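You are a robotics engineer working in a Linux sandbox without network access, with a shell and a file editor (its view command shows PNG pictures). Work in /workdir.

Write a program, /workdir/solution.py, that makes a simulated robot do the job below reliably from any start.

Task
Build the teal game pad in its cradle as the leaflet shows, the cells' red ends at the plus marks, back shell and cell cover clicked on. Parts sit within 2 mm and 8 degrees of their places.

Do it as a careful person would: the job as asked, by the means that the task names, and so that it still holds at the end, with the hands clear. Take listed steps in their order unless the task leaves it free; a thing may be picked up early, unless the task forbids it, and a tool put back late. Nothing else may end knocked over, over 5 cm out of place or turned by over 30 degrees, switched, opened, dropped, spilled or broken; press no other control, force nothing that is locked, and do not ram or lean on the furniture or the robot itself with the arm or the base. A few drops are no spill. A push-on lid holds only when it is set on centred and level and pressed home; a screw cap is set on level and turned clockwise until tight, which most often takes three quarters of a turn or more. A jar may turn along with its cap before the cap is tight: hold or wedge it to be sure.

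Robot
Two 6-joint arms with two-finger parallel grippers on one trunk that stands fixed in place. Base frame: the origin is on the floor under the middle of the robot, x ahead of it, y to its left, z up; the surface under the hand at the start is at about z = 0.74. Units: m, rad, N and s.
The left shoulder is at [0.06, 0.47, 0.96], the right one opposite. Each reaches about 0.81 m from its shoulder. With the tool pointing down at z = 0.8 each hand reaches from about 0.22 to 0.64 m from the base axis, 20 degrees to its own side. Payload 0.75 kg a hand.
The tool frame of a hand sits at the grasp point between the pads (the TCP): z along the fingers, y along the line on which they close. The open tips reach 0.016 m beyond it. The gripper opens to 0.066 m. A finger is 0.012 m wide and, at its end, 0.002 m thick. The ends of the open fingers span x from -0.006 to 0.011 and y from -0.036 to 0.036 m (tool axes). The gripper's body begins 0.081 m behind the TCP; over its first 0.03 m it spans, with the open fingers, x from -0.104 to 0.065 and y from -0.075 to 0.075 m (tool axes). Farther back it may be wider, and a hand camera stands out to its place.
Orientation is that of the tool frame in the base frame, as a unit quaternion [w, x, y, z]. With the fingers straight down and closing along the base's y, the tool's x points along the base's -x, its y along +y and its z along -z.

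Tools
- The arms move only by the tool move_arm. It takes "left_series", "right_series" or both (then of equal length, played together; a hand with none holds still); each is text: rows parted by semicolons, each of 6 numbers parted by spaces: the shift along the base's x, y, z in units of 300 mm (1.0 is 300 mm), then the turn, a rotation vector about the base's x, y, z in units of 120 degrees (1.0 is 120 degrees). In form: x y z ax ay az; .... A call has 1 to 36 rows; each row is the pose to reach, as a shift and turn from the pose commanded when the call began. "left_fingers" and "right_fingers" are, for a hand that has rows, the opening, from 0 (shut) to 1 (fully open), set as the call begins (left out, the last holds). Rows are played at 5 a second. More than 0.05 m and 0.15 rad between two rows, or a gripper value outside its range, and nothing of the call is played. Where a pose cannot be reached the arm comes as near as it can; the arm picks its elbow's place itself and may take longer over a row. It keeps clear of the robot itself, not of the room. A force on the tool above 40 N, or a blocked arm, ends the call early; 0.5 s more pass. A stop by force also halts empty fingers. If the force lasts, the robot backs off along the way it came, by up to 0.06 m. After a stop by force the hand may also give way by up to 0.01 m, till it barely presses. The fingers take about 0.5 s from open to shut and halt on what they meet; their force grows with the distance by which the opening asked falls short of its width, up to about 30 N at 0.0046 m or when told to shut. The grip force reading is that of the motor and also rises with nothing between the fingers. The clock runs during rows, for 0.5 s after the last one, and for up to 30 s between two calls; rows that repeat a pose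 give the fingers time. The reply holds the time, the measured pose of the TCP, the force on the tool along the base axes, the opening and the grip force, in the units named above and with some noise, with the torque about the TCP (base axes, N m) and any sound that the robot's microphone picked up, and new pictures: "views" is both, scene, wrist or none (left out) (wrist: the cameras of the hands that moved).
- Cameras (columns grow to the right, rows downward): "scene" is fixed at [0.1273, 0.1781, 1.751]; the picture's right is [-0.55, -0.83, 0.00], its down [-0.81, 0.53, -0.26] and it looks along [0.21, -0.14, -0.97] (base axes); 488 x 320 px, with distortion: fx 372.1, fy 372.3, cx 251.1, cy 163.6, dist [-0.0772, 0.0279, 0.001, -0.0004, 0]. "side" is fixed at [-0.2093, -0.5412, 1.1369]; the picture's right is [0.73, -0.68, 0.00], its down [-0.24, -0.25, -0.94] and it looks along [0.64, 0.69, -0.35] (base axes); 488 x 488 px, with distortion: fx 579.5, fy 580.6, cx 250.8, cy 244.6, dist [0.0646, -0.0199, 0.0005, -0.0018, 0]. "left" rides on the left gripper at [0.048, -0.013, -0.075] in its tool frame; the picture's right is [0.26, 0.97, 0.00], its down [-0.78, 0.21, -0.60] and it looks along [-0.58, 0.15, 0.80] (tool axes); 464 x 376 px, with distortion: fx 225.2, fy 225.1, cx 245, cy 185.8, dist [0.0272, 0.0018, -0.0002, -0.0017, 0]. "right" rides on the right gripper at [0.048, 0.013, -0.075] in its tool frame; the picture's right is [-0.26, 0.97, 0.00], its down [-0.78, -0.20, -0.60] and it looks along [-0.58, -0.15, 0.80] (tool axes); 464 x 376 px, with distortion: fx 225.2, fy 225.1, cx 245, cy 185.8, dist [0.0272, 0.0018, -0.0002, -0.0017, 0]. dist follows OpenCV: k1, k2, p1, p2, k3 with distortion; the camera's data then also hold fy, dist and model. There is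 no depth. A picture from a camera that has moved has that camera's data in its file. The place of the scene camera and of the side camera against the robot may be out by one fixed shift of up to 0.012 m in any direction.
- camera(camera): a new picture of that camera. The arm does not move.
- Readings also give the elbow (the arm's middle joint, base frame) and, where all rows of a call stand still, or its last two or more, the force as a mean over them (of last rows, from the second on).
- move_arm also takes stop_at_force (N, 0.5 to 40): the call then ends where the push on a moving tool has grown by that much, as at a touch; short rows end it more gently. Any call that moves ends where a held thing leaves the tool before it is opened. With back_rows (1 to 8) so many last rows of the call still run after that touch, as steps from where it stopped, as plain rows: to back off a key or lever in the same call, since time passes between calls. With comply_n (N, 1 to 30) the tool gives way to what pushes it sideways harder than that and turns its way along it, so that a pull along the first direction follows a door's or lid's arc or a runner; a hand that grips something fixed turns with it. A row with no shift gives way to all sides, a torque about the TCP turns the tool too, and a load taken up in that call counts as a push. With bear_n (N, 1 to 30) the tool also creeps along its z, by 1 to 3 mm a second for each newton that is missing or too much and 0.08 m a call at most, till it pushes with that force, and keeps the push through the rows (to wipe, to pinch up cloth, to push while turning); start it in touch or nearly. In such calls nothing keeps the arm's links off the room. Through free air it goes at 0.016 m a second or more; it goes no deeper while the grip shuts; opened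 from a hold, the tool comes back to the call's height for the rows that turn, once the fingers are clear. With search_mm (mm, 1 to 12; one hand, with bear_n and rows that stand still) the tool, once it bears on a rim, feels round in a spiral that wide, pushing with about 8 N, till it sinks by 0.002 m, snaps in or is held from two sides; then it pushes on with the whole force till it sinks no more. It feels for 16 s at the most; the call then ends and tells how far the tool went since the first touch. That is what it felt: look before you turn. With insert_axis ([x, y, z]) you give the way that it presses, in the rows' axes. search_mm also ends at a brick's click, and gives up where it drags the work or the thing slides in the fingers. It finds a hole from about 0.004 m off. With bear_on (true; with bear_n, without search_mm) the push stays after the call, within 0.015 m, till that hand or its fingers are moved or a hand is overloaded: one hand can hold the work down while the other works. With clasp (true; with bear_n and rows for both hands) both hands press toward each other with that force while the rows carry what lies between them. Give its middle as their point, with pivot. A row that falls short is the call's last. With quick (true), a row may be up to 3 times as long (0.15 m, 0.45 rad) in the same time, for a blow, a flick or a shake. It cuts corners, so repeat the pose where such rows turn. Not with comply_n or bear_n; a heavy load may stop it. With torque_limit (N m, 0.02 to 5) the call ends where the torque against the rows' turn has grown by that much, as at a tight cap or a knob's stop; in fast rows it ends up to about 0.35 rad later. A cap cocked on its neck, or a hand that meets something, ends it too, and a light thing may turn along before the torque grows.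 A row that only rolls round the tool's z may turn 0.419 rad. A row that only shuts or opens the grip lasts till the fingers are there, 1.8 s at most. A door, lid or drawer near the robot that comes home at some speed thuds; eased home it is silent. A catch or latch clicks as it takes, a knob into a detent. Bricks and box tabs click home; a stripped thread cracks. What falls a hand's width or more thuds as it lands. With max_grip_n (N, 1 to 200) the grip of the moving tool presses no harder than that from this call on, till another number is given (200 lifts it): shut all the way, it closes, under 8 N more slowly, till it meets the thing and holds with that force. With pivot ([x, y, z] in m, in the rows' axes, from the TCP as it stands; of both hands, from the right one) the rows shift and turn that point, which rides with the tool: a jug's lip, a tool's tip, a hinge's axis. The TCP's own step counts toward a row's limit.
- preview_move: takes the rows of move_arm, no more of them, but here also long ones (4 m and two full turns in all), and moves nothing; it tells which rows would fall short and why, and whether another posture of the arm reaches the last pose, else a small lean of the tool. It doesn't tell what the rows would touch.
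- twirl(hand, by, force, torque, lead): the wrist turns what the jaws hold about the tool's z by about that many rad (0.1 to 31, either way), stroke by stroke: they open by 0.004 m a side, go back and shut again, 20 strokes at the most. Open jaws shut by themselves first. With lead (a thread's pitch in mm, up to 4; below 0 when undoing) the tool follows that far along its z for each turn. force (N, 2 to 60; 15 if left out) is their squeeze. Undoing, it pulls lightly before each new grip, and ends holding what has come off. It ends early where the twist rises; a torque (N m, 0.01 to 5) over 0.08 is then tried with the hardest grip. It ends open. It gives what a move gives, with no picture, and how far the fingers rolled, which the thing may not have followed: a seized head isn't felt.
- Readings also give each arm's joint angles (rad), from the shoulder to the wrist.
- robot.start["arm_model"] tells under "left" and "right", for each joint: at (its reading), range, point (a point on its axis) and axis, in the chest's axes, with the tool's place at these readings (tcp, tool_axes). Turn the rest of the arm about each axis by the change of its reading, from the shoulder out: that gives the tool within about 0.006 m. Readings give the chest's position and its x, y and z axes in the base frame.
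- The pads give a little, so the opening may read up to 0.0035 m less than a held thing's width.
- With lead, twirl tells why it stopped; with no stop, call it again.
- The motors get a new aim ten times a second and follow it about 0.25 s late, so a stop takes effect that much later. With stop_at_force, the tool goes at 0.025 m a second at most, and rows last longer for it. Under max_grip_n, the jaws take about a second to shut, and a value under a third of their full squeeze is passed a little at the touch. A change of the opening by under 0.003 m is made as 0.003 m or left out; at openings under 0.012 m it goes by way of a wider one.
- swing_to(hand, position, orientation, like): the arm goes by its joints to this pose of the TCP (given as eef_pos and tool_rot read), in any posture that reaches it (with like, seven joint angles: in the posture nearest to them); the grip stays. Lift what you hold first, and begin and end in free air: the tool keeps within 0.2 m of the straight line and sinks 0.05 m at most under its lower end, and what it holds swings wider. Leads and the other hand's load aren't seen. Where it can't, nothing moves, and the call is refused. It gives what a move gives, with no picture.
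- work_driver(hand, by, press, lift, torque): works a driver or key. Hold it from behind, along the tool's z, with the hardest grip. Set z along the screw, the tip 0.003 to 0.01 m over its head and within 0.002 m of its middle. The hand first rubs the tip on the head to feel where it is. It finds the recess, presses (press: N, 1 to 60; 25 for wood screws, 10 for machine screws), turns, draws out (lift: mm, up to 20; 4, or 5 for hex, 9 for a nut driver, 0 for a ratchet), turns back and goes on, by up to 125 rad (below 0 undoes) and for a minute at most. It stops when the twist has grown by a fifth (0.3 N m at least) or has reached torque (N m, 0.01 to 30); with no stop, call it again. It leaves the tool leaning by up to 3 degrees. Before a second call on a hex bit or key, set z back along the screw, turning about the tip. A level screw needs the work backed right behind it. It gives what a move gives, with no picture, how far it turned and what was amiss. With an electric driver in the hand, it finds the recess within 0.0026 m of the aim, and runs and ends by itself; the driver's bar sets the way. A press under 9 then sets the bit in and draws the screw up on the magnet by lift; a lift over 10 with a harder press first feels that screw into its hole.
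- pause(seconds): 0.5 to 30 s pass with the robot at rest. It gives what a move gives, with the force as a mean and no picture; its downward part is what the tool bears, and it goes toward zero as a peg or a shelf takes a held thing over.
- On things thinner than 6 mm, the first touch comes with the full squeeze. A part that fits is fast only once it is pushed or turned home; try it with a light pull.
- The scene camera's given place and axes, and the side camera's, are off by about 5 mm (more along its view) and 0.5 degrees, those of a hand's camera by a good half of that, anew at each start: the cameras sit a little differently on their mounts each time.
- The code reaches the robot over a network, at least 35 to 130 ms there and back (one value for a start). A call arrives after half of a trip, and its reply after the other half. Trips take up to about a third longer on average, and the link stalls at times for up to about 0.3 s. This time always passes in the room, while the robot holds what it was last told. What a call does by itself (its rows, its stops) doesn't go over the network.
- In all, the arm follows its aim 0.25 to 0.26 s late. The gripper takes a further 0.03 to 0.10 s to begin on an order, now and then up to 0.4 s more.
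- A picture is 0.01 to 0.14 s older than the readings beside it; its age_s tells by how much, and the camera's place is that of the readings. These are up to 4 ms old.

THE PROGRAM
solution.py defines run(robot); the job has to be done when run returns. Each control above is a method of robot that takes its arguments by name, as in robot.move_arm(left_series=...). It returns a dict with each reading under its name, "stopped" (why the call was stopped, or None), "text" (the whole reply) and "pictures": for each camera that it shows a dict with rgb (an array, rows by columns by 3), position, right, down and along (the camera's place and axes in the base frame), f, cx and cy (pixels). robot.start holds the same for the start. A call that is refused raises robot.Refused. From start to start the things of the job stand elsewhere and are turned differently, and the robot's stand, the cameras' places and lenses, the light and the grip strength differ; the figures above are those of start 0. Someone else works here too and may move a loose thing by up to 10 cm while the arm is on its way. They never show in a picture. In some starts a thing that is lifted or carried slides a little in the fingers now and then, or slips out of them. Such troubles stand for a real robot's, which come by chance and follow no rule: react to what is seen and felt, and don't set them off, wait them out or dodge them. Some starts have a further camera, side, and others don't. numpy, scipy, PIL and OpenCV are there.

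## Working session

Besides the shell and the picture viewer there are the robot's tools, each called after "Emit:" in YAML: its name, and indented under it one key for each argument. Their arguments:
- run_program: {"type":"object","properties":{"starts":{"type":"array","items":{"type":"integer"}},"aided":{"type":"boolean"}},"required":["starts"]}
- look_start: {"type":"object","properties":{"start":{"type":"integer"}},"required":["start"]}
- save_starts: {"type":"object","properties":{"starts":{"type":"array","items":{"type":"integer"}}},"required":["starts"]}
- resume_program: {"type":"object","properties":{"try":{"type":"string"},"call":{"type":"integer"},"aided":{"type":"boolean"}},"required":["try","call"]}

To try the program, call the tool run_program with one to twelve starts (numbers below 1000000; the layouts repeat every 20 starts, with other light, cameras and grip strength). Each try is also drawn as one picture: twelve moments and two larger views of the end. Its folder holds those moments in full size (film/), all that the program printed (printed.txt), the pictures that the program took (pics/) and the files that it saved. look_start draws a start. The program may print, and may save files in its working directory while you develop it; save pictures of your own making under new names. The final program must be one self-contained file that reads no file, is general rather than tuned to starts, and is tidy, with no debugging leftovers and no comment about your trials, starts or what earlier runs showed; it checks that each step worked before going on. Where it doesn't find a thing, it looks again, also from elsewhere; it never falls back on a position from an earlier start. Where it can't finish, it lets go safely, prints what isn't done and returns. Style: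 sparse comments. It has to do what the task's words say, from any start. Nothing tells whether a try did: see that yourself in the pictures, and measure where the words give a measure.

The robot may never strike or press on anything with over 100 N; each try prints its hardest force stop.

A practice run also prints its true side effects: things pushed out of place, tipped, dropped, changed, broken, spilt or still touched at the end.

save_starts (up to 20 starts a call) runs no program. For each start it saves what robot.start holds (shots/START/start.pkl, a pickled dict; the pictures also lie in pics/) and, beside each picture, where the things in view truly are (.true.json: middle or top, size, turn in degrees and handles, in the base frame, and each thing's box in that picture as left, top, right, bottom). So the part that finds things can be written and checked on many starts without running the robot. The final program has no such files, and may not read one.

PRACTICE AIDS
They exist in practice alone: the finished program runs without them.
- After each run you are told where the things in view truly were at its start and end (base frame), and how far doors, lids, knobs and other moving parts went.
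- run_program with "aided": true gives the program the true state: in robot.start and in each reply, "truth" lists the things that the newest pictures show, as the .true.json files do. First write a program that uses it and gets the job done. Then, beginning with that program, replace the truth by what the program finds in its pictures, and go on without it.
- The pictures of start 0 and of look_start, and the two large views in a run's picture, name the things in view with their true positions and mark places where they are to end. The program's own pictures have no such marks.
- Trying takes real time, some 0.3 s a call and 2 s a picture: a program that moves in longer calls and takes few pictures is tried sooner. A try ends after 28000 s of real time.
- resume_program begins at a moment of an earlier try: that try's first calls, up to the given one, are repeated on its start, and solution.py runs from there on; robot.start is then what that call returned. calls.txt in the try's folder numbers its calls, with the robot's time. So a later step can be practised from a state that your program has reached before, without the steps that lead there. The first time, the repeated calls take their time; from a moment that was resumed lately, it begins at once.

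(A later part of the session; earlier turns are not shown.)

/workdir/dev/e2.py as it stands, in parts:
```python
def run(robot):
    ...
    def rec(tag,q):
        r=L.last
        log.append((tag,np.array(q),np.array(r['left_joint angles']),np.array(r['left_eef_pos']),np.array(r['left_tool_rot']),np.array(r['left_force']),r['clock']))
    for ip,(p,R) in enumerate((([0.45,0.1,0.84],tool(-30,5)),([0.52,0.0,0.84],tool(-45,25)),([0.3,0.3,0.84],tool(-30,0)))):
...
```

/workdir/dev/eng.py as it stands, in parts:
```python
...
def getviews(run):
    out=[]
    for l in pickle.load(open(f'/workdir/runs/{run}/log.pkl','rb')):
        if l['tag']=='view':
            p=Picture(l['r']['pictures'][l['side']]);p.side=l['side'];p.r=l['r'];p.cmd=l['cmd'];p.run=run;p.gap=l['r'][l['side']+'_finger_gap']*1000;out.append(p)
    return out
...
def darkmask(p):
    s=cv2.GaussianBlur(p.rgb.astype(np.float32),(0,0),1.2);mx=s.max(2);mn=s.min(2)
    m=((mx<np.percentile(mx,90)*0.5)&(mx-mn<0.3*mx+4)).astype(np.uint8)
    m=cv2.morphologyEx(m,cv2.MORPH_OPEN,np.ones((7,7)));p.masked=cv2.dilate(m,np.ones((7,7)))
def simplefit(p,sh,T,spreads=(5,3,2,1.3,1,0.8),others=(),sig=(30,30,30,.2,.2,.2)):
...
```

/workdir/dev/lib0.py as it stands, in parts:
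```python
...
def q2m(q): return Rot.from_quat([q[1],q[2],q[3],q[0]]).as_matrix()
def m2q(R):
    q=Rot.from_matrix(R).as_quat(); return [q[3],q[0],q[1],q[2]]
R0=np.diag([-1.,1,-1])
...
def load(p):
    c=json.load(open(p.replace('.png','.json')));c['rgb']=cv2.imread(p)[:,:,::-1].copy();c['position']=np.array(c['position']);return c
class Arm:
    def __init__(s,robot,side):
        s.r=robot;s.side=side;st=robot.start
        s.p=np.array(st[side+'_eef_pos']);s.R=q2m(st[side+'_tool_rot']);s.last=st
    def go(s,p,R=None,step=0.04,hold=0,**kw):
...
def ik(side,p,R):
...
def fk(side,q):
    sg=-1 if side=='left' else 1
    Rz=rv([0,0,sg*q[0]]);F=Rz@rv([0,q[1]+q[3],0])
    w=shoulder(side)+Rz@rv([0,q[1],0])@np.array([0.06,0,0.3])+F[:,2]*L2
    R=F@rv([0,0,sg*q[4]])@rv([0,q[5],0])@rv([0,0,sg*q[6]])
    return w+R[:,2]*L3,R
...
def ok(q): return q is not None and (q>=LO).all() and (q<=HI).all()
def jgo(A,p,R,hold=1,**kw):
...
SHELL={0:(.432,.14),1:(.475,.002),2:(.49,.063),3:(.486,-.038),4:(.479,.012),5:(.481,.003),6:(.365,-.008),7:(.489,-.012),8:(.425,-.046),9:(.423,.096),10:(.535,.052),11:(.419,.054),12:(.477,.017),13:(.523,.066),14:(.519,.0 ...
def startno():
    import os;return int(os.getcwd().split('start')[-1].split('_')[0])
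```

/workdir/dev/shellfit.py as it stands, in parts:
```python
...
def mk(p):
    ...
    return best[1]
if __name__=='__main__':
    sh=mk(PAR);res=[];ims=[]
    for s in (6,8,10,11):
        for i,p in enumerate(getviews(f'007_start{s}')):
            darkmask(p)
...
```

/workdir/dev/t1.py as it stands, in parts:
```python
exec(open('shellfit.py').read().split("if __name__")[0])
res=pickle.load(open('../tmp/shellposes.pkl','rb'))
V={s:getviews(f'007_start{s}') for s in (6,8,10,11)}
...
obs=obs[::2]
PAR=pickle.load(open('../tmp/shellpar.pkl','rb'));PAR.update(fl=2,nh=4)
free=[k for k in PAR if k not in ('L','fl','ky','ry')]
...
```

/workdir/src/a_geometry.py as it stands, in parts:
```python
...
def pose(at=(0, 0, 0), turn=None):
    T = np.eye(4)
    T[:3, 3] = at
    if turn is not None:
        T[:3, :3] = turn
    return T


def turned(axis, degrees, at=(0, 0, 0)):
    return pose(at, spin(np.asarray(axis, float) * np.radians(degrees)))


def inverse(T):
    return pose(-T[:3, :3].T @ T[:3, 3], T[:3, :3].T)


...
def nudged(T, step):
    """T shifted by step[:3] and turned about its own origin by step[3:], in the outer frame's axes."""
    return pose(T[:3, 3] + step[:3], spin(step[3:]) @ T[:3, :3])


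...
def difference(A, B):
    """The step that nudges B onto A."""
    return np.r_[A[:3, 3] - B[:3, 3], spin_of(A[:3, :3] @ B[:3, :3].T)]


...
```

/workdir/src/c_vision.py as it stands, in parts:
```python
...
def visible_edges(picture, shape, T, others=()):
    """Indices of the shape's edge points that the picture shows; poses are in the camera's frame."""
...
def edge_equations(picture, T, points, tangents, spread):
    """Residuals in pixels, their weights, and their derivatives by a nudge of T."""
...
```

View /workdir/tmp/a.png

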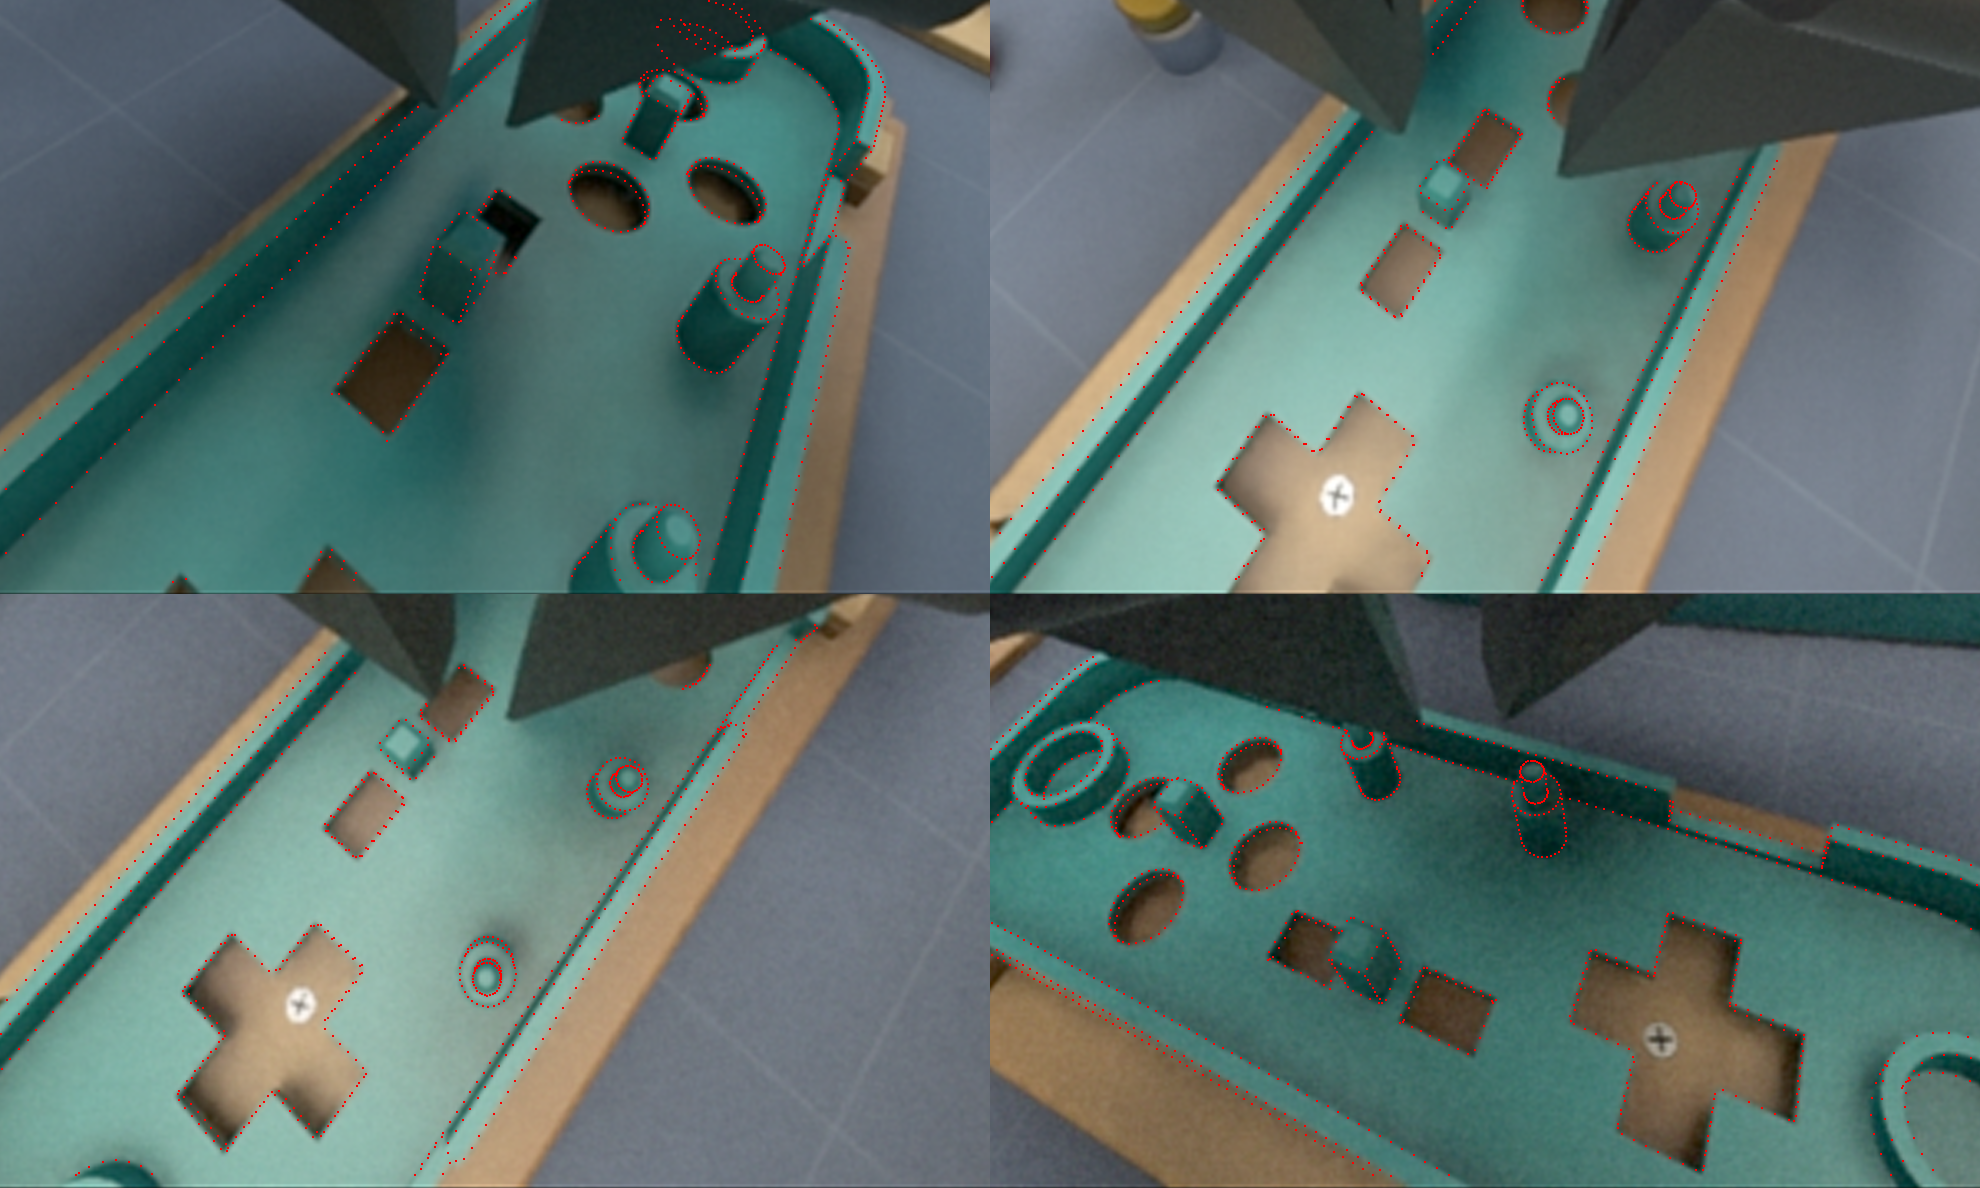

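```bash
cd /workdir/dev
cat > t2.py <<'E'
exec(open('shellfit.py').read().split("if __name__")[0])
res=pickle.load(open('../tmp/shellposes.pkl','rb'));par=pickle.load(open('../tmp/shellpar.pkl','rb'));sh=mk(par)
V={s:getviews(f'007_start{s}') for s in (6,8,10,11)}
from lib0 import q2m
out=[];M={'left':[],'right':[]}
for s,i,T,sc,n in res:
    p=V[s][i];darkmask(p)
    T,sc,n=simplefit(p,sh,T,(4,3,2,1.3,1,.8,.8))
    k=visible_edges(p,sh,T);r,w,J=edge_equations(p,T,sh.points[k],sh.tangents[k],.8);W=w/(1+(r/.5)**2)**2
    tool=pose(np.array(p.r[p.side+'_eef_pos'])*1000,q2m(p.r[p.side+'_tool_rot']));M[p.side].append(inverse(tool)@p.read)
    out.append(dict(s=s,i=i,side=p.side,T=T,sc=sc,n=n,read=p.read,q=np.array(p.r[p.side+'_joint angles']),cmd=p.cmd,H=J.T@(J*W[:,None]),F=p.r[p.side+'_force'],Tq=p.r[p.side+'_ft_torque']))
pickle.dump(out,open('../tmp/kin.pkl','wb'))
print(np.sort([o['sc'] for o in out]))
np.set_printoptions(precision=4)
for k in M: print(np.mean(M[k],0),np.std(M[k],0).max())
E
time python3 t2.py; python3 - <<'E'
import pickle,numpy as np
np.set_printoptions(precision=4,suppress=True)
for s in (0,6,10):
  d=pickle.load(open(f'/workdir/shots/{s}/start.pkl','rb'))
  for k in ('left','right'):
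    m=d['arm_model'][k];P=np.array(m['point']);print(np.linalg.norm(np.diff(np.vstack([P,m['tcp']]),axis=0),axis=1),np.linalg.norm(P[5]-P[3]),np.linalg.norm(P[5]-m['tcp']),d['pictures'][k]['dist'],d['pictures'][k]['f'],d['pictures'][k]['cx'],d['pictures'][k]['cy'])
E
```

```text
[0.14 0.27 0.3  0.6  0.61 0.62 0.62 0.63 0.64 0.64 0.65 0.65 0.65 0.65 0.65 0.66 0.66 0.66 0.66 0.68 0.68 0.69 0.7  0.7  0.7  0.7  0.71 0.71 0.71 0.71 0.71 0.71 0.72 0.72 0.72 0.72 0.73 0.73 0.73
 0.73 0.73 0.73 0.74 0.74 0.74 0.74 0.74 0.74 0.74 0.74 0.74 0.75 0.75 0.75 0.75 0.75 0.75 0.76 0.76 0.76 0.76 0.76 0.76 0.76 0.76 0.77 0.77 0.77 0.77 0.77 0.77 0.77 0.77 0.77 0.77 0.77 0.78 0.78
 0.78 0.78 0.78 0.78 0.79 0.79 0.79 0.79 0.79 0.79 0.79 0.8  0.8  0.8  0.8  0.8  0.8  0.8  0.8  0.8  0.8  0.81 0.82 0.82 0.82 0.82 0.82 0.83 0.83 0.83 0.83 0.83 0.83 0.86]
[[  0.2567  -0.7754  -0.577   48.399 ]
 [  0.9665   0.206    0.1532 -12.6063]
 [  0.0001  -0.597    0.8023 -74.8339]
 [  0.       0.       0.       1.    ]] 0.8707035929334276
[[ -0.2553  -0.7759  -0.5769  48.1277]
 [  0.9669  -0.2048  -0.1523  12.771 ]
 [  0.      -0.5966   0.8025 -74.5307]
 [  0.       0.       0.       1.    ]] 0.7887367534309249
[0.048  0.     0.3059 0.2    0.1    0.1047 0.095 ] 0.2999822994778192 0.19971264356569915 [ 0.0272  0.0018 -0.0002 -0.0017  0.    ] 225.2 245.0 185.8
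[0.0481 0.     0.3058 0.2    0.1    0.1048 0.095 ] 0.2999979499929958 0.19981634067312917 [ 0.0272  0.0018 -0.0002 -0.0017  0.    ] 225.2 245.0 185.8
[0.048  0.     0.3058 0.2001 0.0999 0.1048 0.095 ] 0.3000105664805825 0.19981626560417945 [ 0.0272  0.0018 -0.0002 -0.0017  0.    ] 225.2 245.0 185.8
[0.0481 0.     0.3059 0.2    0.1    0.1047 0.095 ] 0.300018032791364 0.19971622367749695 [ 0.0272  0.0018 -0.0002 -0.0017  0.    ] 225.2 245.0 185.8
[0.0481 0.     0.3058 0.2    0.1    0.1047 0.095 ] 0.3000134330325894 0.19972115561452178 [ 0.0272  0.0018 -0.0002 -0.0017  0.    ] 225.2 245.0 185.8
[0.048  0.     0.3059 0.2    0.1    0.1047 0.095 ] 0.2999482288662495 0.19971064067795688 [ 0.0272  0.0018 -0.0002 -0.0017  0.    ] 225.2 245.0 185.8
real	0m20.113s
user	0m18.266s
sys	0m1.973s
```

```bash
cd /workdir/dev; cat > kin.py <<'E'
exec(open('/workdir/dev/eng.py').read())
import lib0
from scipy.optimize import least_squares
K=[o for o in pickle.load(open('/workdir/tmp/kin.pkl','rb')) if o['sc']>0.55]
def mount(side):
    s=1 if side=='left' else -1
    R=np.array([[.256*s,-.7757,-.577],[.9667,.2054*s,.1528*s],[0,-.5968,.8024]]);u,_,vt=np.linalg.svd(R)
    return pose((48.2,-12.7*s,-74.7),u@vt)
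def FK(side,q):
    p,R=lib0.fk(side,q);return pose(p*1000,R)
def IK(side,T): return lib0.ik(side,T[:3,3]/1000,T[:3,:3])
J6=[0,1,3,4,5,6]
if __name__=='__main__':
  np.set_printoptions(precision=1)
  for o in K[:14]:
    qc=IK(o['side'],o['read']@inverse(mount(o['side'])));qq=lib0.ik(o['side'],*o['cmd'])
    print((qc-o['q'])[J6]*1000,(o['q']-qq)[J6]*1000,difference(o['read'],FK(o['side'],o['q'])@mount(o['side']))*[1,1,1,1e3,1e3,1e3])
  np.set_printoptions(precision=2)
  for src in ('cam','enc'):
   for s in (6,8,10,11):
    O=[o for o in K if o['s']==s]
    for o in O: o['qq']=IK(o['side'],o['read']@inverse(mount(o['side']))) if src=='cam' else o['q']
    def f(x,raw=False):
        S=turned(Z,-90,(x[0],x[1],x[2]));r=[]
        for o in O:
            a=x[3:15] if o['side']=='left' else x[15:27]
            q=o['qq'].copy();q[J6]+=a[:6]/1000
            C=FK(o['side'],q)@nudged(mount(o['side']),a[6:]*[1,1,1,1e-3,1e-3,1e-3])
            r.append(difference(S@inverse(o['T']),C)*[1,1,1,200,200,200])
        if raw: return np.array(r)
        pr=np.r_[[.005]*6,[.15]*3,[.08]*3]
        return np.r_[np.ravel(r),x[3:15]*pr,x[15:]*pr]
    x=least_squares(f,np.r_[lib0.SHELL[s][0]*1000,lib0.SHELL[s][1]*1000,755,np.zeros(24)]).x
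    print(src,s,x[:3],'rms',f(x,True).std(0)*[1,1,1,.286,.286,.286]);print('   ',x[3:15]);print('   ',x[15:])
E
python3 kin.py
```

```text
[ 1.   1.6 -4.2  0.6  3.9  5.3] [ 16.4  -5.9  -8.4 -29.9  55.1  33.7] [-0.  -0.5  0.2 -0.3  2.   4.8]
[ 1.3  4.4 -9.5  0.4  7.8  4.6] [  5.6   9.7 -28.6 -22.4  48.1   8. ] [-0.3 -0.7  0.1  1.9  1.7  3.6]
[ 1.7  1.1 -4.2  2.7  6.   0.5] [  4.3  36.4 -24.8   1.4  60.2  -5.9] [-0.4 -0.7  0.3  1.6  1.8  2.4]
[  2.7   8.4 -17.8   3.    9.5   4.8] [  2.4  36.4 -76.7  -8.2  72.6   8.7] [-1.1 -1.7  0.3 -0.4  1.7  0.6]
[ 0.8  1.1 -4.   2.   5.2  3.4] [  0.   54.  -40.5   5.2  64.7  -6.3] [-0.4 -0.3  0.3  0.4  2.7  4.2]
[  0.7   7.3 -17.3   1.6   9.7   0.8] [ -6.7  36.  -74.6  15.3  73.5 -21.8] [-0.2 -1.   0.7 -1.2  0.9  2.3]
[ 3.   0.1 -1.1  0.1  1.6  3.7] [ -9.5  44.8 -27.8   9.3  52.4 -10.7] [-1.3 -1.   0.3  0.8  1.8 -0.1]
[  1.2   8.1 -15.7   1.4   9.9   0.4] [ -8.1  22.1 -55.7  23.8  58.5 -29.1] [-0.7 -0.8 -0.2  0.7  1.4  3.3]
[ 2.3 -0.  -1.6  0.2 -0.6  4.1] [ -6.7  34.2 -10.4  18.5  39.9 -20.9] [-0.7 -1.1  0.4 -1.3  0.1  1.8]
[ 2.3  2.2 -5.2 -1.3  3.4  4. ] [-10.9 -25.5  41.2  38.3 -16.6 -39.3] [-0.5 -1.4  0.3 -0.2 -0.   1.3]
[ 2.4  0.5 -3.1  0.1  2.7  3.7] [  1.7 -31.3  51.5   0.1 -32.2  -8.9] [-0.9 -1.1  0.7  0.1  0.1  1.2]
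[ 2.1  1.9 -6.8  0.6  5.8  2.7] [  2.  -15.8  27.3 -12.6  -9.7   4.4] [-0.8 -1.   0.9  0.4  0.5  1.4]
[ 0.9  2.1 -6.6 -0.2  5.7  5.1] [ 11.4  38.7 -11.9 -33.5  28.9  21.4] [ 0.1 -0.8  0.6  1.1  1.6  3.2]
[ 2.8 -0.7 -3.1 -3.7  3.   6.9] [ 14.6  29.4 -15.  -73.6  36.8  75.4] [-0.6 -1.1  1.1 -0.4 -0.3  1.1]
cam 6 [376.01  -4.25 756.59] rms [0.81 0.5  0.44 0.24 0.34 0.12]
    [-18.77  -3.98  -6.92  34.27  25.28  21.62   5.05   0.7   -3.87   0.77   1.65  -0.43]
    [-30.36 -14.76  15.81  84.99 -20.96  -9.38  -0.48  -2.08   2.16   4.11   3.25   0.29]
cam 8 [432.52 -59.24 756.2 ] rms [0.65 0.41 0.26 0.18 0.25 0.06]
    [ -7.24   2.22  -8.78  37.95 -38.46 -29.53   2.85   0.22  -0.71  -1.91   1.74  -0.05]
    [ -6.73   1.04  -4.86  -9.25 -17.97  -4.25   1.17   1.75  -2.8    2.37  -2.57  -0.26]
cam 10 [524.73  48.12 752.85] rms [0.49 0.36 0.3  0.16 0.25 0.1 ]
    [-11.03  11.18 -15.83   3.17  33.6  -52.07  -2.62   4.91   4.86   2.88  -3.66  -0.51]
    [-22.68   8.09 -12.42  60.75  17.97   9.87  -0.4   -1.38   1.93  -0.58  -1.68   0.26]
cam 11 [429.    40.43 752.75] rms [0.74 0.57 0.38 0.22 0.31 0.07]
    [ 20.05   3.93   1.98 -17.19 -55.72  60.22   4.9   -0.12  -2.01  -1.73  -2.75  -0.43]
    [-33.55   3.73  -7.28  39.41  28.9  -39.06  -3.34   0.78   1.29   0.51   1.97  -0.43]
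enc 6 [376.17  -3.45 755.71] rms [0.72 0.53 0.48 0.24 0.33 0.14]
    [-18.17  -3.97  -6.49  35.31  25.49  23.77   5.09   0.61  -3.54   1.12   0.94  -0.42]
    [-27.5  -13.34  15.76  85.77 -21.69  -7.65  -0.4   -1.97   2.26   3.63   2.38   0.29]
enc 8 [432.19 -58.16 757.24] rms [0.66 0.41 0.49 0.18 0.24 0.07]
    [ -6.9   -2.29  -5.15  37.72 -37.54 -28.1    2.78   0.1   -0.66  -2.01   0.71  -0.03]
    [ -4.02  -4.35  -1.13  -9.99 -16.7   -0.86   1.13   1.83  -2.07   2.05  -2.81  -0.26]
enc 10 [525.1   47.74 752.98] rms [0.6  0.43 0.39 0.17 0.27 0.1 ]
    [ -8.89   7.54 -13.91   2.05  36.24 -48.36  -2.45   4.93   5.59   2.83  -4.16  -0.54]
    [-22.11   6.78 -11.18  61.95  18.18  10.8   -0.36  -1.26   2.15  -0.79  -2.38   0.24]
enc 11 [428.91  41.33 752.76] rms [0.85 0.6  0.47 0.21 0.31 0.07]
    [ 20.29   1.59   3.61 -17.22 -55.03  63.03   4.95  -0.15  -1.77  -1.69  -3.42  -0.44]
    [-31.48   2.12  -5.98  39.94  28.99 -37.09  -3.3    0.87   1.69   0.73   1.76  -0.44]
```

```bash
cd /workdir/dev; cat > t3.py <<'E'
exec(open('kin.py').read().split("if __name__")[0])
np.set_printoptions(precision=1)
K=pickle.load(open('/workdir/tmp/kin.pkl','rb'))
for o in K[:14]+K[70:84]:
    C=pose(o['cmd'][0]*1000,o['cmd'][1]);M=FK(o['side'],o['q']);qq=lib0.ik(o['side'],*o['cmd'])
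    print(o['s'],o['side'][0],np.round(qq[J6]*57.3),(o['q']-qq)[J6]*1000,difference(M,C)*[1,1,1,57.3,57.3,57.3],o['F'],o['Tq'])
E
python3 t3.py
```

```text
6 l [  57.   42.   79.   -7.   39. -166.] [ 16.4  -5.9  -8.4 -29.9  55.1  33.7] [-6.9  2.9  3.   2.4  0.2  0.4] [-3.4, 3.4, 1.5] [0.13, 0.06, 0.01]
6 l [  58.   55.   49.   -1.   73. -162.] [  5.6   9.7 -28.6 -22.4  48.1   8. ] [-0.8  3.4  2.6  2.1 -0.2 -0.1] [-4.9, 10.3, 0.3] [-0.11, -0.13, -0.01]
6 l [  63.   31.   94.  -24.   36. -136.] [  4.3  36.4 -24.8   1.4  60.2  -5.9] [ -1.7   6.8 -13.9   3.9   1.    0.6] [3.3, -6.6, -2.3] [0.15, 0.05, 0.07]
6 l [  54.   61.   34.    8.  100. -129.] [  2.4  36.4 -76.7  -8.2  72.6   8.7] [-0.7  2.3  3.   1.9  0.7 -0.3] [-8.3, 9.4, 0.8] [-0.13, -0.12, 0.01]
6 l [  63.   47.   65.  -12.   51. -124.] [  0.   54.  -40.5   5.2  64.7  -6.3] [ -3.1   7.6 -21.9   4.    2.    0.5] [5.9, -8.9, -2.3] [0.14, 0.08, 0.01]
6 l [ 65.  59.  39. -13.  86. -80.] [ -6.7  36.  -74.6  15.3  73.5 -21.8] [-0.2  2.9  1.   1.6  1.7  0.2] [-4.7, 11.2, -0.1] [-0.16, -0.02, -0.04]
6 l [ 51.  37.  81.  25.  53. -71.] [ -9.5  44.8 -27.8   9.3  52.4 -10.7] [ -3.    5.3 -15.6   2.1   3.   -0.9] [4.6, -5.6, -1.6] [0.13, 0.08, -0.11]
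6 l [ 66.  63.  35. -26.  87. -69.] [ -8.1  22.1 -55.7  23.8  58.5 -29.1] [-1.   3.5  2.   1.1  1.9  0.5] [-5.1, 11.1, 0.3] [-0.14, 0.0, -0.05]
6 l [ 50.  31.  91.  25.  44. -52.] [ -6.7  34.2 -10.4  18.5  39.9 -20.9] [ -5.7   4.7 -14.6   1.6   2.8  -0.9] [4.5, -5.1, -2.1] [0.11, 0.1, -0.12]
6 l [ 61.  41.  78. -14.  38.  26.] [-10.9 -25.5  41.2  38.3 -16.6 -39.3] [-2.8  7.4  1.2 -0.3  1.1 -0.5] [-2.4, 6.2, 0.8] [0.17, 0.11, 0.05]
6 l [54. 49. 56.  2. 77. 50.] [  1.7 -31.3  51.5   0.1 -32.2  -8.9] [-3.1  2.7  2.3 -0.6 -0.4 -0.6] [-4.6, 6.3, 0.1] [-0.11, -0.13, -0.02]
6 l [ 60.  54.  47.  -6.  83. 108.] [  2.  -15.8  27.3 -12.6  -9.7   4.4] [-0.4  3.2  1.2  0.4 -0.6 -0.1] [-4.6, 8.0, 0.4] [-0.13, 0.02, -0.03]
6 l [ 57.  48.  66.  10.  57. 150.] [ 11.4  38.7 -11.9 -33.5  28.9  21.4] [ -6.    6.8 -20.    3.6   0.6  -0.5] [4.6, -7.3, -1.7] [0.12, 0.04, -0.05]
6 l [ 55.  27. 101.  11.  26. 151.] [ 14.6  29.4 -15.  -73.6  36.8  75.4] [ -4.7   3.9 -13.9   3.4   0.7   0.2] [3.7, -5.3, -1.7] [0.05, 0.09, -0.02]
10 r [  49.   66.   29.  -10.   63. -166.] [  8.3  -5.4  12.9 -17.1  29.7   8.5] [-6.2 -4.1 -2.7 -2.1  0.7 -0.2] [-7.7, -8.5, 1.8] [-0.16, 0.07, -0.05]
10 r [  48.   62.   33.   -4.   66. -150.] [  5.8  59.2 -35.3 -12.4  43.   -2.3] [ -6.7  -5.7 -28.3  -3.4   2.    0.3] [8.5, 10.0, -2.7] [0.02, -0.06, 0.01]
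10 r [  51.   67.   29.  -16.   65. -121.] [ -2.3  27.5 -53.7  10.   66.8 -26.1] [-2.6 -5.2 -3.2 -2.   1.6  0.1] [-6.9, -8.7, 0.6] [0.0, 0.06, 0.0]
10 r [ 43.  59.  44.  14.  56. -42.] [ -3.4  42.7   2.9  15.8  18.4 -22.3] [ -8.5  -6.8 -29.2  -1.9   2.8   1. ] [4.0, 3.4, -2.3] [0.08, -0.15, -0.03]
10 r [ 43.  67.  29.  10.  63. -40.] [-10.3   4.6  -1.4  17.   21.9 -14.6] [-0.6 -5.4 -3.5 -0.4  1.4  0.3] [-10.2, -8.5, 1.2] [0.1, -0.06, -0.07]
10 r [ 42.  63.  33.  18.  66. -32.] [ -5.2  43.8   2.6  12.9  10.6 -17.3] [ -5.7  -6.4 -29.3  -1.6   2.5   0.7] [10.3, 8.6, -2.3] [-0.03, -0.07, 0.0]
10 r [ 48.  66.  32.   1.  59. -16.] [-10.2  -8.5  39.4  32.6  -7.2 -31.4] [-3.4 -5.5 -8.2 -0.2  1.8  0.8] [3.7, 5.1, 0.2] [-0.08, 0.12, 0.0]
10 r [48. 65. 31. -5. 59. -3.] [ -8.5   3.6  61.8  26.6 -21.3 -20.8] [ -6.5  -8.7 -24.3  -1.2   2.5   0.5] [-2.3, -4.1, -1.2] [0.12, -0.07, 0.01]
10 r [45. 62. 33.  5. 61. -2.] [ -2.7  34.2  36.8  16.  -11.7 -18.9] [ -8.1  -7.  -35.6  -2.    2.7   0.7] [1.2, 1.5, -2.6] [0.06, -0.13, 0.04]
10 r [ 51.  63.  32. -14.  67.  50.] [ -6.9   6.6  79.5   9.  -46.4  -6.4] [ -4.9  -9.1 -30.5  -1.6   1.9   0.5] [-0.5, -1.2, -2.9] [0.15, -0.07, 0.04]
10 r [ 45.  57.  45.  11.  52. 152.] [  9.9  42.    2.1 -29.5  19.4  17.1] [ -9.2  -5.8 -30.9  -3.5   1.8   0.3] [6.5, 6.9, -3.3] [-0.11, 0.02, 0.05]
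10 r [ 44.  60.  44.   8.  50. 155.] [  6.   -4.5  13.1 -20.   16.8  11.9] [-5.  -3.2 -3.8 -1.6  0.5  0.1] [-6.4, -6.0, 1.2] [-0.09, 0.14, 0.01]
10 r [ 46.  61.  43.   8.  50. 158.] [  1.8  -1.6   9.6 -25.8  12.2  16.4] [-1.4 -5.  -4.1 -1.6  0.2 -0.3] [-6.5, -8.4, 1.8] [0.11, -0.12, 0.02]
10 r [ 44.  54.  49.  10.  50. 171.] [  8.6  53.  -22.4 -31.3  23.1  18. ] [ -5.2  -3.4 -29.   -3.1   1.4   0.2] [7.7, 8.2, -2.3] [0.08, -0.15, -0.01]
```

```bash
cd /workdir
cat > dev/e4.py <<'E'
def run(robot):
    import time
    t0=time.time()
    s=startno();rng=np.random.default_rng(s)
    arms={k:Arm(robot,k) for k in ('left','right')}
    home={'left':[0.28,0.33,0.98],'right':[0.28,-0.33,0.98]}
    log=[]
    def rec(A,tag,**kw):
        r=A.last;log.append(dict(tag=tag,side=A.side,cmd=(A.p,A.R),r={k:v for k,v in r.items() if k not in('text','truth')},**kw))
    for k,A in arms.items():
        A.last=robot.swing_to(hand=k,position=home[k],orientation=m2q(R0),like=list(ik(k,home[k],R0)));A.p=np.array(home[k]);A.R=R0;rec(A,'swing')
    print(A.last['text'][:700])
    def settle(A,p,R,**kw):
        jgo(A,p+[0,0,0.035],R,hold=1);rec(A,'move')
        jgo(A,p+[0,0,0.004],R,hold=1,**kw)
    if s in (6,11,0):
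        T={}
        for t in robot.start['truth']: T.setdefault(t['name'],t['centre'])
        extra={6:{'back':[.484,-.04,.755],'cover':[.262,.195,.744]},11:{'back':[.535,-.004,.755]},0:{'cover':[.3035,.3807,.744]}}[s]
        T.update(extra)
        names={6:['white round key','cross key','menu key','shoulder key','rumble motor','back','cover','pad cell','circuit board'],11:['orange round key','cross key','menu key','shoulder key','rumble motor','square contact pad','narrow contact pad','circuit board'],0:['cover','shoulder key','square contact pad','narrow contact pad','circuit board','pad cell','menu key']}[s]
        for nm in names:
            P=np.array(T[nm]);k='left' if P[1]>0 else 'right';A=arms[k];poses=[]
            big=nm in('back','circuit board')
            for yaw in np.arange(0,360,45)+rng.uniform(0,45):
                for lean in ([28,15,0,-15] if len(poses)%3!=1 else [-15,0,15]):
                    R=tool(yaw,lean);d=R@np.array([-0.36,0.1*(1 if k=='left' else -1),0.93])
                    for dist in np.arange(0.1,0.2,0.005):
                        p=P-d*dist-R@np.array([0.048,-0.013*(1 if k=='left' else -1),-0.075])
                        if p[2]>(0.81 if big else 0.79): break
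                    q=ik(k,p,R);q2=ik(k,p+[0,0,0.04],R)
                    hous=p+R@np.array([-0.104,0,-0.09])
                    if ok(q) and ok(q2) and abs(q[4])<1.2 and hous[0]<0.70 and p[0]>0.2: poses.append((q[6],p,R));break
            poses.sort(key=lambda a:a[0]*np.sign(-ik(k,A.p,A.R)[6]+1e-6))
            if not poses: continue
            if ok(ik(k,A.p+[0,0,.06],A.R)): jgo(A,A.p+[0,0,.06],A.R);rec(A,'move')
            o=arms['left' if k=='right' else 'right']
            if np.linalg.norm(o.p-home[o.side])>0.01:
                jgo(o,o.p+[-0.02,0,.06],o.R);jgo(o,home[o.side],R0);rec(o,'move')
            for _,p,R in poses:
                settle(A,p,R,views='wrist');rec(A,'view',name=nm,P=P)
    else:
        c=np.array(SHELL[s%20]);A=arms['left']
        for yaw,lean in ((-40,10),(100,-15)):
            p=np.r_[c+[0,0.03],0.80];R=tool(yaw,lean)
            jgo(A,p+[-0.02,0,.06],R);q0=ik('left',p,R)
            for i in range(24):
                d=rng.uniform(-1,1,3)*[.0015,.0015,0] if i%8>2 else np.zeros(3)
                q=ik('left',p+d,R);qu=ik('left',p+d+[0,0,.012],R)
                back=np.array([0.012,-0.06,0,0.03,0.02,0.02,0.02])
                if i<8: seq=[q+back]*3+[q+back*f for f in (.8,.6,.4,.2,0,0,0)]
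                elif i<16: seq=[q+back]*3+[q+back*f for f in (.5,0,0)]
                else: seq=[q+back*f for f in (1,1,-.8,-.8,.6,.6,-.45,-.45,.3,.3,-.2,.1,-.1,0,0)]
                P=[fk('left',x) for x in seq]
                rows=';'.join(' '.join('%.7f'%x for x in np.r_[(a-A.p)/0.3,Rot.from_matrix(b@A.R.T).as_rotvec()/np.radians(120)]) for a,b in P)
                if i==0: jgo(A,p,R)
                rows=';'.join(' '.join('%.7f'%x for x in np.r_[(a-A.p)/0.3,Rot.from_matrix(b@A.R.T).as_rotvec()/np.radians(120)]) for a,b in P)
                A.last=robot.move_arm(left_series=rows,views='wrist',quick=True);A.p,A.R=P[-1];rec(A,'view',d=d,i=i)
    pickle.dump(log,open('log.pkl','wb'))
    print('real',time.time()-t0)
E
cat dev/lib0.py dev/e4.py > solution.py
```

```text
(no output)
```

Emit:
run_program:
  starts: [0,6,11,9]
  aided: true

```text
start 0: the program ran to its end; ended at 227 s after 120 calls; force stops 0; side effects: none; picture: runs/008_start0/film.png
truly, at the start (base frame, m): orange round key middle [0.489, -0.009, 0.747], turned 137.0 degrees; purple round key middle [0.346, 0.012, 0.747], turned 150.0 degrees; white round key middle [0.447, -0.035, 0.747], turned -100.0 degrees; pink round key middle [0.491, -0.061, 0.747], turned -125.0 degrees; cross key middle [0.313, -0.258, 0.749], turned 76.0 degrees; menu key middle [0.338, 0.091, 0.747], turned -18.0 degrees; menu key middle [0.542, -0.053, 0.747], turned -11.0 degrees; shoulder key middle [0.393, -0.107, 0.747], turned 131.0 degrees; rumble motor middle [0.295, -0.094, 0.752], turned -158.0 degrees; shoulder key middle [0.339, 0.188, 0.747], turned -168.0 degrees; rumble motor middle [0.347, -0.036, 0.752], turned -134.0 degrees; square contact pad middle [0.469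, 0.408, 0.756], turned -102.0 degrees; square contact pad middle [0.456, 0.343, 0.756], turned -102.0 degrees; narrow contact pad middle [0.446, 0.293, 0.756], turned -12.0 degrees; circuit board middle [0.55, 0.371, 0.759], turned -96.0 degrees; pad cell middle [0.341, 0.246, 0.747], turned -160.0 degrees
truly, at the end (base frame, m): orange round key middle [0.489, -0.009, 0.747], turned 137.0 degrees; purple round key middle [0.346, 0.012, 0.747], turned 150.0 degrees; white round key middle [0.447, -0.035, 0.747], turned -100.0 degrees; pink round key middle [0.491, -0.061, 0.747], turned -125.0 degrees; cross key middle [0.313, -0.258, 0.749], turned 76.0 degrees; menu key middle [0.338, 0.091, 0.747], turned -18.0 degrees; menu key middle [0.542, -0.053, 0.747], turned -11.0 degrees; shoulder key middle [0.393, -0.107, 0.747], turned 131.0 degrees; rumble motor middle [0.295, -0.094, 0.752], turned -158.0 degrees; shoulder key middle [0.339, 0.188, 0.747], turned -168.0 degrees; rumble motor middle [0.347, -0.036, 0.752], turned -134.0 degrees; square contact pad middle [0.465, 0.409, 0.756], turned -111.0 degrees; square contact pad middle [0.455, 0.342, 0.756], turned -101.0 degrees; narrow contact pad middle [0.444, 0.292, 0.756], turned -10.0 degrees; circuit board middle [0.548, 0.371, 0.759], turned -95.0 degrees; pad cell middle [0.341, 0.246, 0.747], turned -160.0 degrees
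clock: 3.6
left_eef_pos: [0.28, 0.3305, 0.9734]
left_tool_rot: [-0.012, 0.001, 1.0, 0.008]
left_force: [4.9, -1.5, 1.0]
left_ft_torque: [0.09, 0.14, -0.02]
left_finger_gap: 0.066
left_grasp_force: 0.0
left_joint angles: [0.565, -0.258, 0.0, 2.142, 0.0, 1.288, 0.562]
left_elbow: [0.044, 0.4799, 1.2652]
right_eef_pos: [0.2798, -0.3287, 0.9733]
right_tool_rot: [-0.011, 0.0, 1.0, -0.006]
right_force: [4.4, 3.0, 0.2]
right_ft_torque: [0.02, 0.08, -0.02]
right_finger_gap: 0.066
right_grasp_force: 0.2
right_joint angles: [0.571, -0.258, 0.0, 2.142, 0.002, 1.285, 0.569]
right_elbow: [0.044, -0.4801, 1.2649]
chest position: [-0.0, 0.0, 0.96]
chest axes: [[1.0, 0.0, 0.0], [0.0, 1.0, 0.0], [0.0, 0.0, 1
real 131.0225954055786

start 6: the program ran to its end; ended at 238 s after 155 calls; force stops 0; side effects: none; picture: runs/008_start6/film.png
truly, at the start (base frame, m): orange round key middle [0.422, -0.152, 0.747], turned 145.0 degrees; purple round key middle [0.45, 0.078, 0.747], turned -12.0 degrees; white round key middle [0.372, -0.145, 0.747], turned -45.0 degrees; pink round key middle [0.2, 0.021, 0.747], turned 91.0 degrees; cross key middle [0.41, -0.201, 0.749], turned -11.0 degrees; menu key middle [0.226, -0.242, 0.747], turned -143.0 degrees; menu key middle [0.228, -0.325, 0.747], turned -57.0 degrees; shoulder key middle [0.283, -0.037, 0.747], turned -165.0 degrees; rumble motor middle [0.261, -0.221, 0.752], turned 52.0 degrees; shoulder key middle [0.299, -0.285, 0.747], turned -89.0 degrees; rumble motor middle [0.314, -0.181, 0.752], turned -169.0 degrees; square contact pad middle [0.363, 0.267, 0.756], turned -90.0 degrees; square contact pad middle [0.363, 0.201, 0.756], turned -90.0 degrees; narrow contact pad middle [0.363, 0.149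, 0.756], turned 0.0 degrees; circuit board middle [0.468, 0.166, 0.757], turned 83.0 degrees; pad cell middle [0.229, 0.068, 0.747], turned -56.0 degrees
truly, at the end (base frame, m): orange round key middle [0.422, -0.152, 0.747], turned 145.0 degrees; purple round key middle [0.45, 0.078, 0.747], turned -12.0 degrees; white round key middle [0.372, -0.145, 0.747], turned -45.0 degrees; pink round key middle [0.2, 0.021, 0.747], turned 91.0 degrees; cross key middle [0.41, -0.201, 0.749], turned -11.0 degrees; menu key middle [0.226, -0.242, 0.747], turned -143.0 degrees; menu key middle [0.228, -0.325, 0.747], turned -57.0 degrees; shoulder key middle [0.283, -0.037, 0.747], turned -165.0 degrees; rumble motor middle [0.261, -0.221, 0.752], turned 52.0 degrees; shoulder key middle [0.299, -0.285, 0.747], turned -89.0 degrees; rumble motor middle [0.314, -0.181, 0.752], turned -169.0 degrees; square contact pad middle [0.363, 0.267, 0.756], turned -90.0 degrees; square contact pad middle [0.363, 0.201, 0.756], turned -90.0 degrees; narrow contact pad middle [0.363, 0.149, 0.756], turned 0.0 degrees; circuit board middle [0.468, 0.166, 0.757], turned 83.0 degrees; pad cell middle [0.229, 0.068, 0.747], turned -56.0 degrees
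clock: 3.5
left_eef_pos: [0.2794, 0.3297, 0.9731]
left_tool_rot: [-0.012, 0.0, 1.0, 0.009]
left_force: [3.7, -3.7, 1.2]
left_ft_torque: [0.03, 0.13, 0.03]
left_finger_gap: 0.066
left_grasp_force: 0.1
left_joint angles: [0.569, -0.258, 0.0, 2.142, 0.0, 1.288, 0.571]
left_elbow: [0.0439, 0.4801, 1.2651]
right_eef_pos: [0.281, -0.3294, 0.9749]
right_tool_rot: [-0.012, -0.001, 1.0, -0.008]
right_force: [4.4, 3.0, 1.0]
right_ft_torque: [-0.1, 0.06, 0.0]
right_finger_gap: 0.066
right_grasp_force: 0.0
right_joint angles: [0.567, -0.255, 0.0, 2.135, 0.0, 1.292, 0.565]
right_elbow: [0.045, -0.4799, 1.2651]
chest position: [0.0, -0.0, 0.9599]
chest axes: [[1.0, 0.0, 0.0], [0.0, 1.0, 0.0], [0.0, 0.0, 1
real 146.7765052318573

start 11: the program ran to its end; ended at 255 s after 138 calls; force stops 0; side effects: none; picture: runs/008_start11/film.png
truly, at the start (base frame, m): orange round key middle [0.298, 0.084, 0.747], turned 109.0 degrees; purple round key middle [0.39, -0.244, 0.747], turned -75.0 degrees; white round key middle [0.5, -0.261, 0.747], turned -164.0 degrees; pink round key middle [0.494, -0.336, 0.747], turned -139.0 degrees; cross key middle [0.391, -0.178, 0.749], turned -85.0 degrees; menu key middle [0.498, -0.221, 0.747], turned -1.0 degrees; menu key middle [0.26, -0.114, 0.747], turned -149.0 degrees; shoulder key middle [0.306, -0.33, 0.747], turned 50.0 degrees; rumble motor middle [0.564, 0.199, 0.752], turned 170.0 degrees; shoulder key middle [0.461, -0.13, 0.747], turned 119.0 degrees; rumble motor middle [0.299, -0.178, 0.752], turned 132.0 degrees; square contact pad middle [0.42, 0.324, 0.756], turned -91.0 degrees; square contact pad middle [0.419, 0.258, 0.756], turned -91.0 degrees; narrow contact pad middle [0.418, 0.206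, 0.756], turned -1.0 degrees; circuit board middle [0.306, 0.264, 0.757], turned 28.0 degrees; pad cell middle [0.306, 0.158, 0.747], turned 164.0 degrees
truly, at the end (base frame, m): orange round key middle [0.298, 0.084, 0.747], turned 109.0 degrees; purple round key middle [0.39, -0.244, 0.747], turned -75.0 degrees; white round key middle [0.5, -0.261, 0.747], turned -164.0 degrees; pink round key middle [0.494, -0.336, 0.747], turned -139.0 degrees; cross key middle [0.391, -0.178, 0.749], turned -85.0 degrees; menu key middle [0.498, -0.221, 0.747], turned -1.0 degrees; menu key middle [0.26, -0.114, 0.747], turned -149.0 degrees; shoulder key middle [0.306, -0.33, 0.747], turned 50.0 degrees; rumble motor middle [0.564, 0.199, 0.752], turned 170.0 degrees; shoulder key middle [0.461, -0.13, 0.747], turned 119.0 degrees; rumble motor middle [0.299, -0.178, 0.752], turned 132.0 degrees; square contact pad middle [0.42, 0.324, 0.756], turned -91.0 degrees; square contact pad middle [0.419, 0.258, 0.756], turned -91.0 degrees; narrow contact pad middle [0.414, 0.203, 0.756], turned -17.0 degrees; circuit board middle [0.306, 0.264, 0.757], turned 28.0 degrees; pad cell middle [0.306, 0.158, 0.747], turned 164.0 degrees
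clock: 3.6
left_eef_pos: [0.2794, 0.3293, 0.9744]
left_tool_rot: [-0.009, 0.001, 1.0, 0.008]
left_force: [3.4, -2.8, 0.2]
left_ft_torque: [0.01, 0.03, -0.01]
left_finger_gap: 0.0659
left_grasp_force: 0.1
left_joint angles: [0.572, -0.264, 0.0, 2.142, -0.003, 1.286, 0.571]
left_elbow: [0.043, 0.4811, 1.265]
right_eef_pos: [0.2799, -0.3288, 0.9741]
right_tool_rot: [-0.012, 0.002, 1.0, -0.009]
right_force: [3.1, 3.8, 0.4]
right_ft_torque: [-0.08, 0.15, -0.03]
right_finger_gap: 0.0659
right_grasp_force: 0.0
right_joint angles: [0.572, -0.257, 0.0, 2.136, 0.0, 1.292, 0.574]
right_elbow: [0.044, -0.48, 1.2649]
chest position: [-0.0, -0.0, 0.9599]
chest axes: [[1.0, 0.0, 0.0], [0.0, 1.0, 0.0], [0.0
real 145.8894760608673

start 9: the program ran to its end; ended at 139 s after 54 calls; force stops 0; side effects: none; picture: runs/008_start9/film.png
truly, at the start (base frame, m): orange round key middle [0.316, -0.061, 0.747], turned 118.0 degrees; purple round key middle [0.366, -0.042, 0.747], turned -118.0 degrees; white round key middle [0.345, 0.053, 0.747], turned 72.0 degrees; pink round key middle [0.367, -0.119, 0.747], turned 22.0 degrees; cross key middle [0.468, -0.087, 0.749], turned -17.0 degrees; menu key middle [0.415, -0.098, 0.747], turned 2.0 degrees; menu key middle [0.553, -0.113, 0.747], turned 151.0 degrees; shoulder key middle [0.342, 0.16, 0.747], turned 4.0 degrees; rumble motor middle [0.592, 0.17, 0.752], turned 70.0 degrees; shoulder key middle [0.326, -0.184, 0.747], turned 72.0 degrees; rumble motor middle [0.27, 0.079, 0.752], turned -19.0 degrees; square contact pad middle [0.43, 0.354, 0.756], turned -97.0 degrees; square contact pad middle [0.422, 0.288, 0.756], turned -97.0 degrees; narrow contact pad middle [0.416, 0.237, 0.756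], turned -7.0 degrees; circuit board middle [0.377, 0.326, 0.75], turned 84.0 degrees; pad cell middle [0.273, 0.151, 0.747], turned 28.0 degrees
truly, at the end (base frame, m): orange round key middle [0.316, -0.061, 0.747], turned 118.0 degrees; purple round key middle [0.366, -0.042, 0.747], turned -118.0 degrees; white round key middle [0.345, 0.053, 0.747], turned 72.0 degrees; pink round key middle [0.367, -0.119, 0.747], turned 22.0 degrees; cross key middle [0.468, -0.087, 0.749], turned -17.0 degrees; menu key middle [0.415, -0.098, 0.747], turned 2.0 degrees; menu key middle [0.553, -0.113, 0.747], turned 151.0 degrees; shoulder key middle [0.342, 0.16, 0.747], turned 4.0 degrees; rumble motor middle [0.592, 0.17, 0.752], turned 70.0 degrees; shoulder key middle [0.326, -0.184, 0.747], turned 72.0 degrees; rumble motor middle [0.27, 0.079, 0.752], turned -19.0 degrees; square contact pad middle [0.43, 0.354, 0.756], turned -97.0 degrees; square contact pad middle [0.422, 0.288, 0.756], turned -97.0 degrees; narrow contact pad middle [0.416, 0.237, 0.756], turned -7.0 degrees; circuit board middle [0.377, 0.326, 0.75], turned 84.0 degrees; pad cell middle [0.273, 0.151, 0.747], turned 28.0 degrees
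clock: 3.6
left_eef_pos: [0.2798, 0.3296, 0.9739]
left_tool_rot: [-0.011, 0.0, 1.0, 0.007]
left_force: [4.3, -2.6, 1.4]
left_ft_torque: [0.03, 0.14, 0.03]
left_finger_gap: 0.0659
left_grasp_force: 0.0
left_joint angles: [0.569, -0.26, 0.0, 2.142, 0.0, 1.288, 0.567]
left_elbow: [0.043, 0.4808, 1.265]
right_eef_pos: [0.2798, -0.3288, 0.9747]
right_tool_rot: [-0.009, 0.0, 1.0, -0.006]
right_force: [4.1, 3.1, 0.5]
right_ft_torque: [-0.04, 0.05, 0.01]
right_finger_gap: 0.0659
right_grasp_force: 0.0
right_joint angles: [0.571, -0.262, 0.0, 2.14, 0.0, 1.286, 0.571]
right_elbow: [0.0432, -0.4811, 1.2648]
chest position: [0.0, 0.0001, 0.9601]
chest axes: [[1.0, 0.0, 0.0], [0.0, 1.0, 0.0], [0.0, 0.0, 
real 87.01169514656067
```

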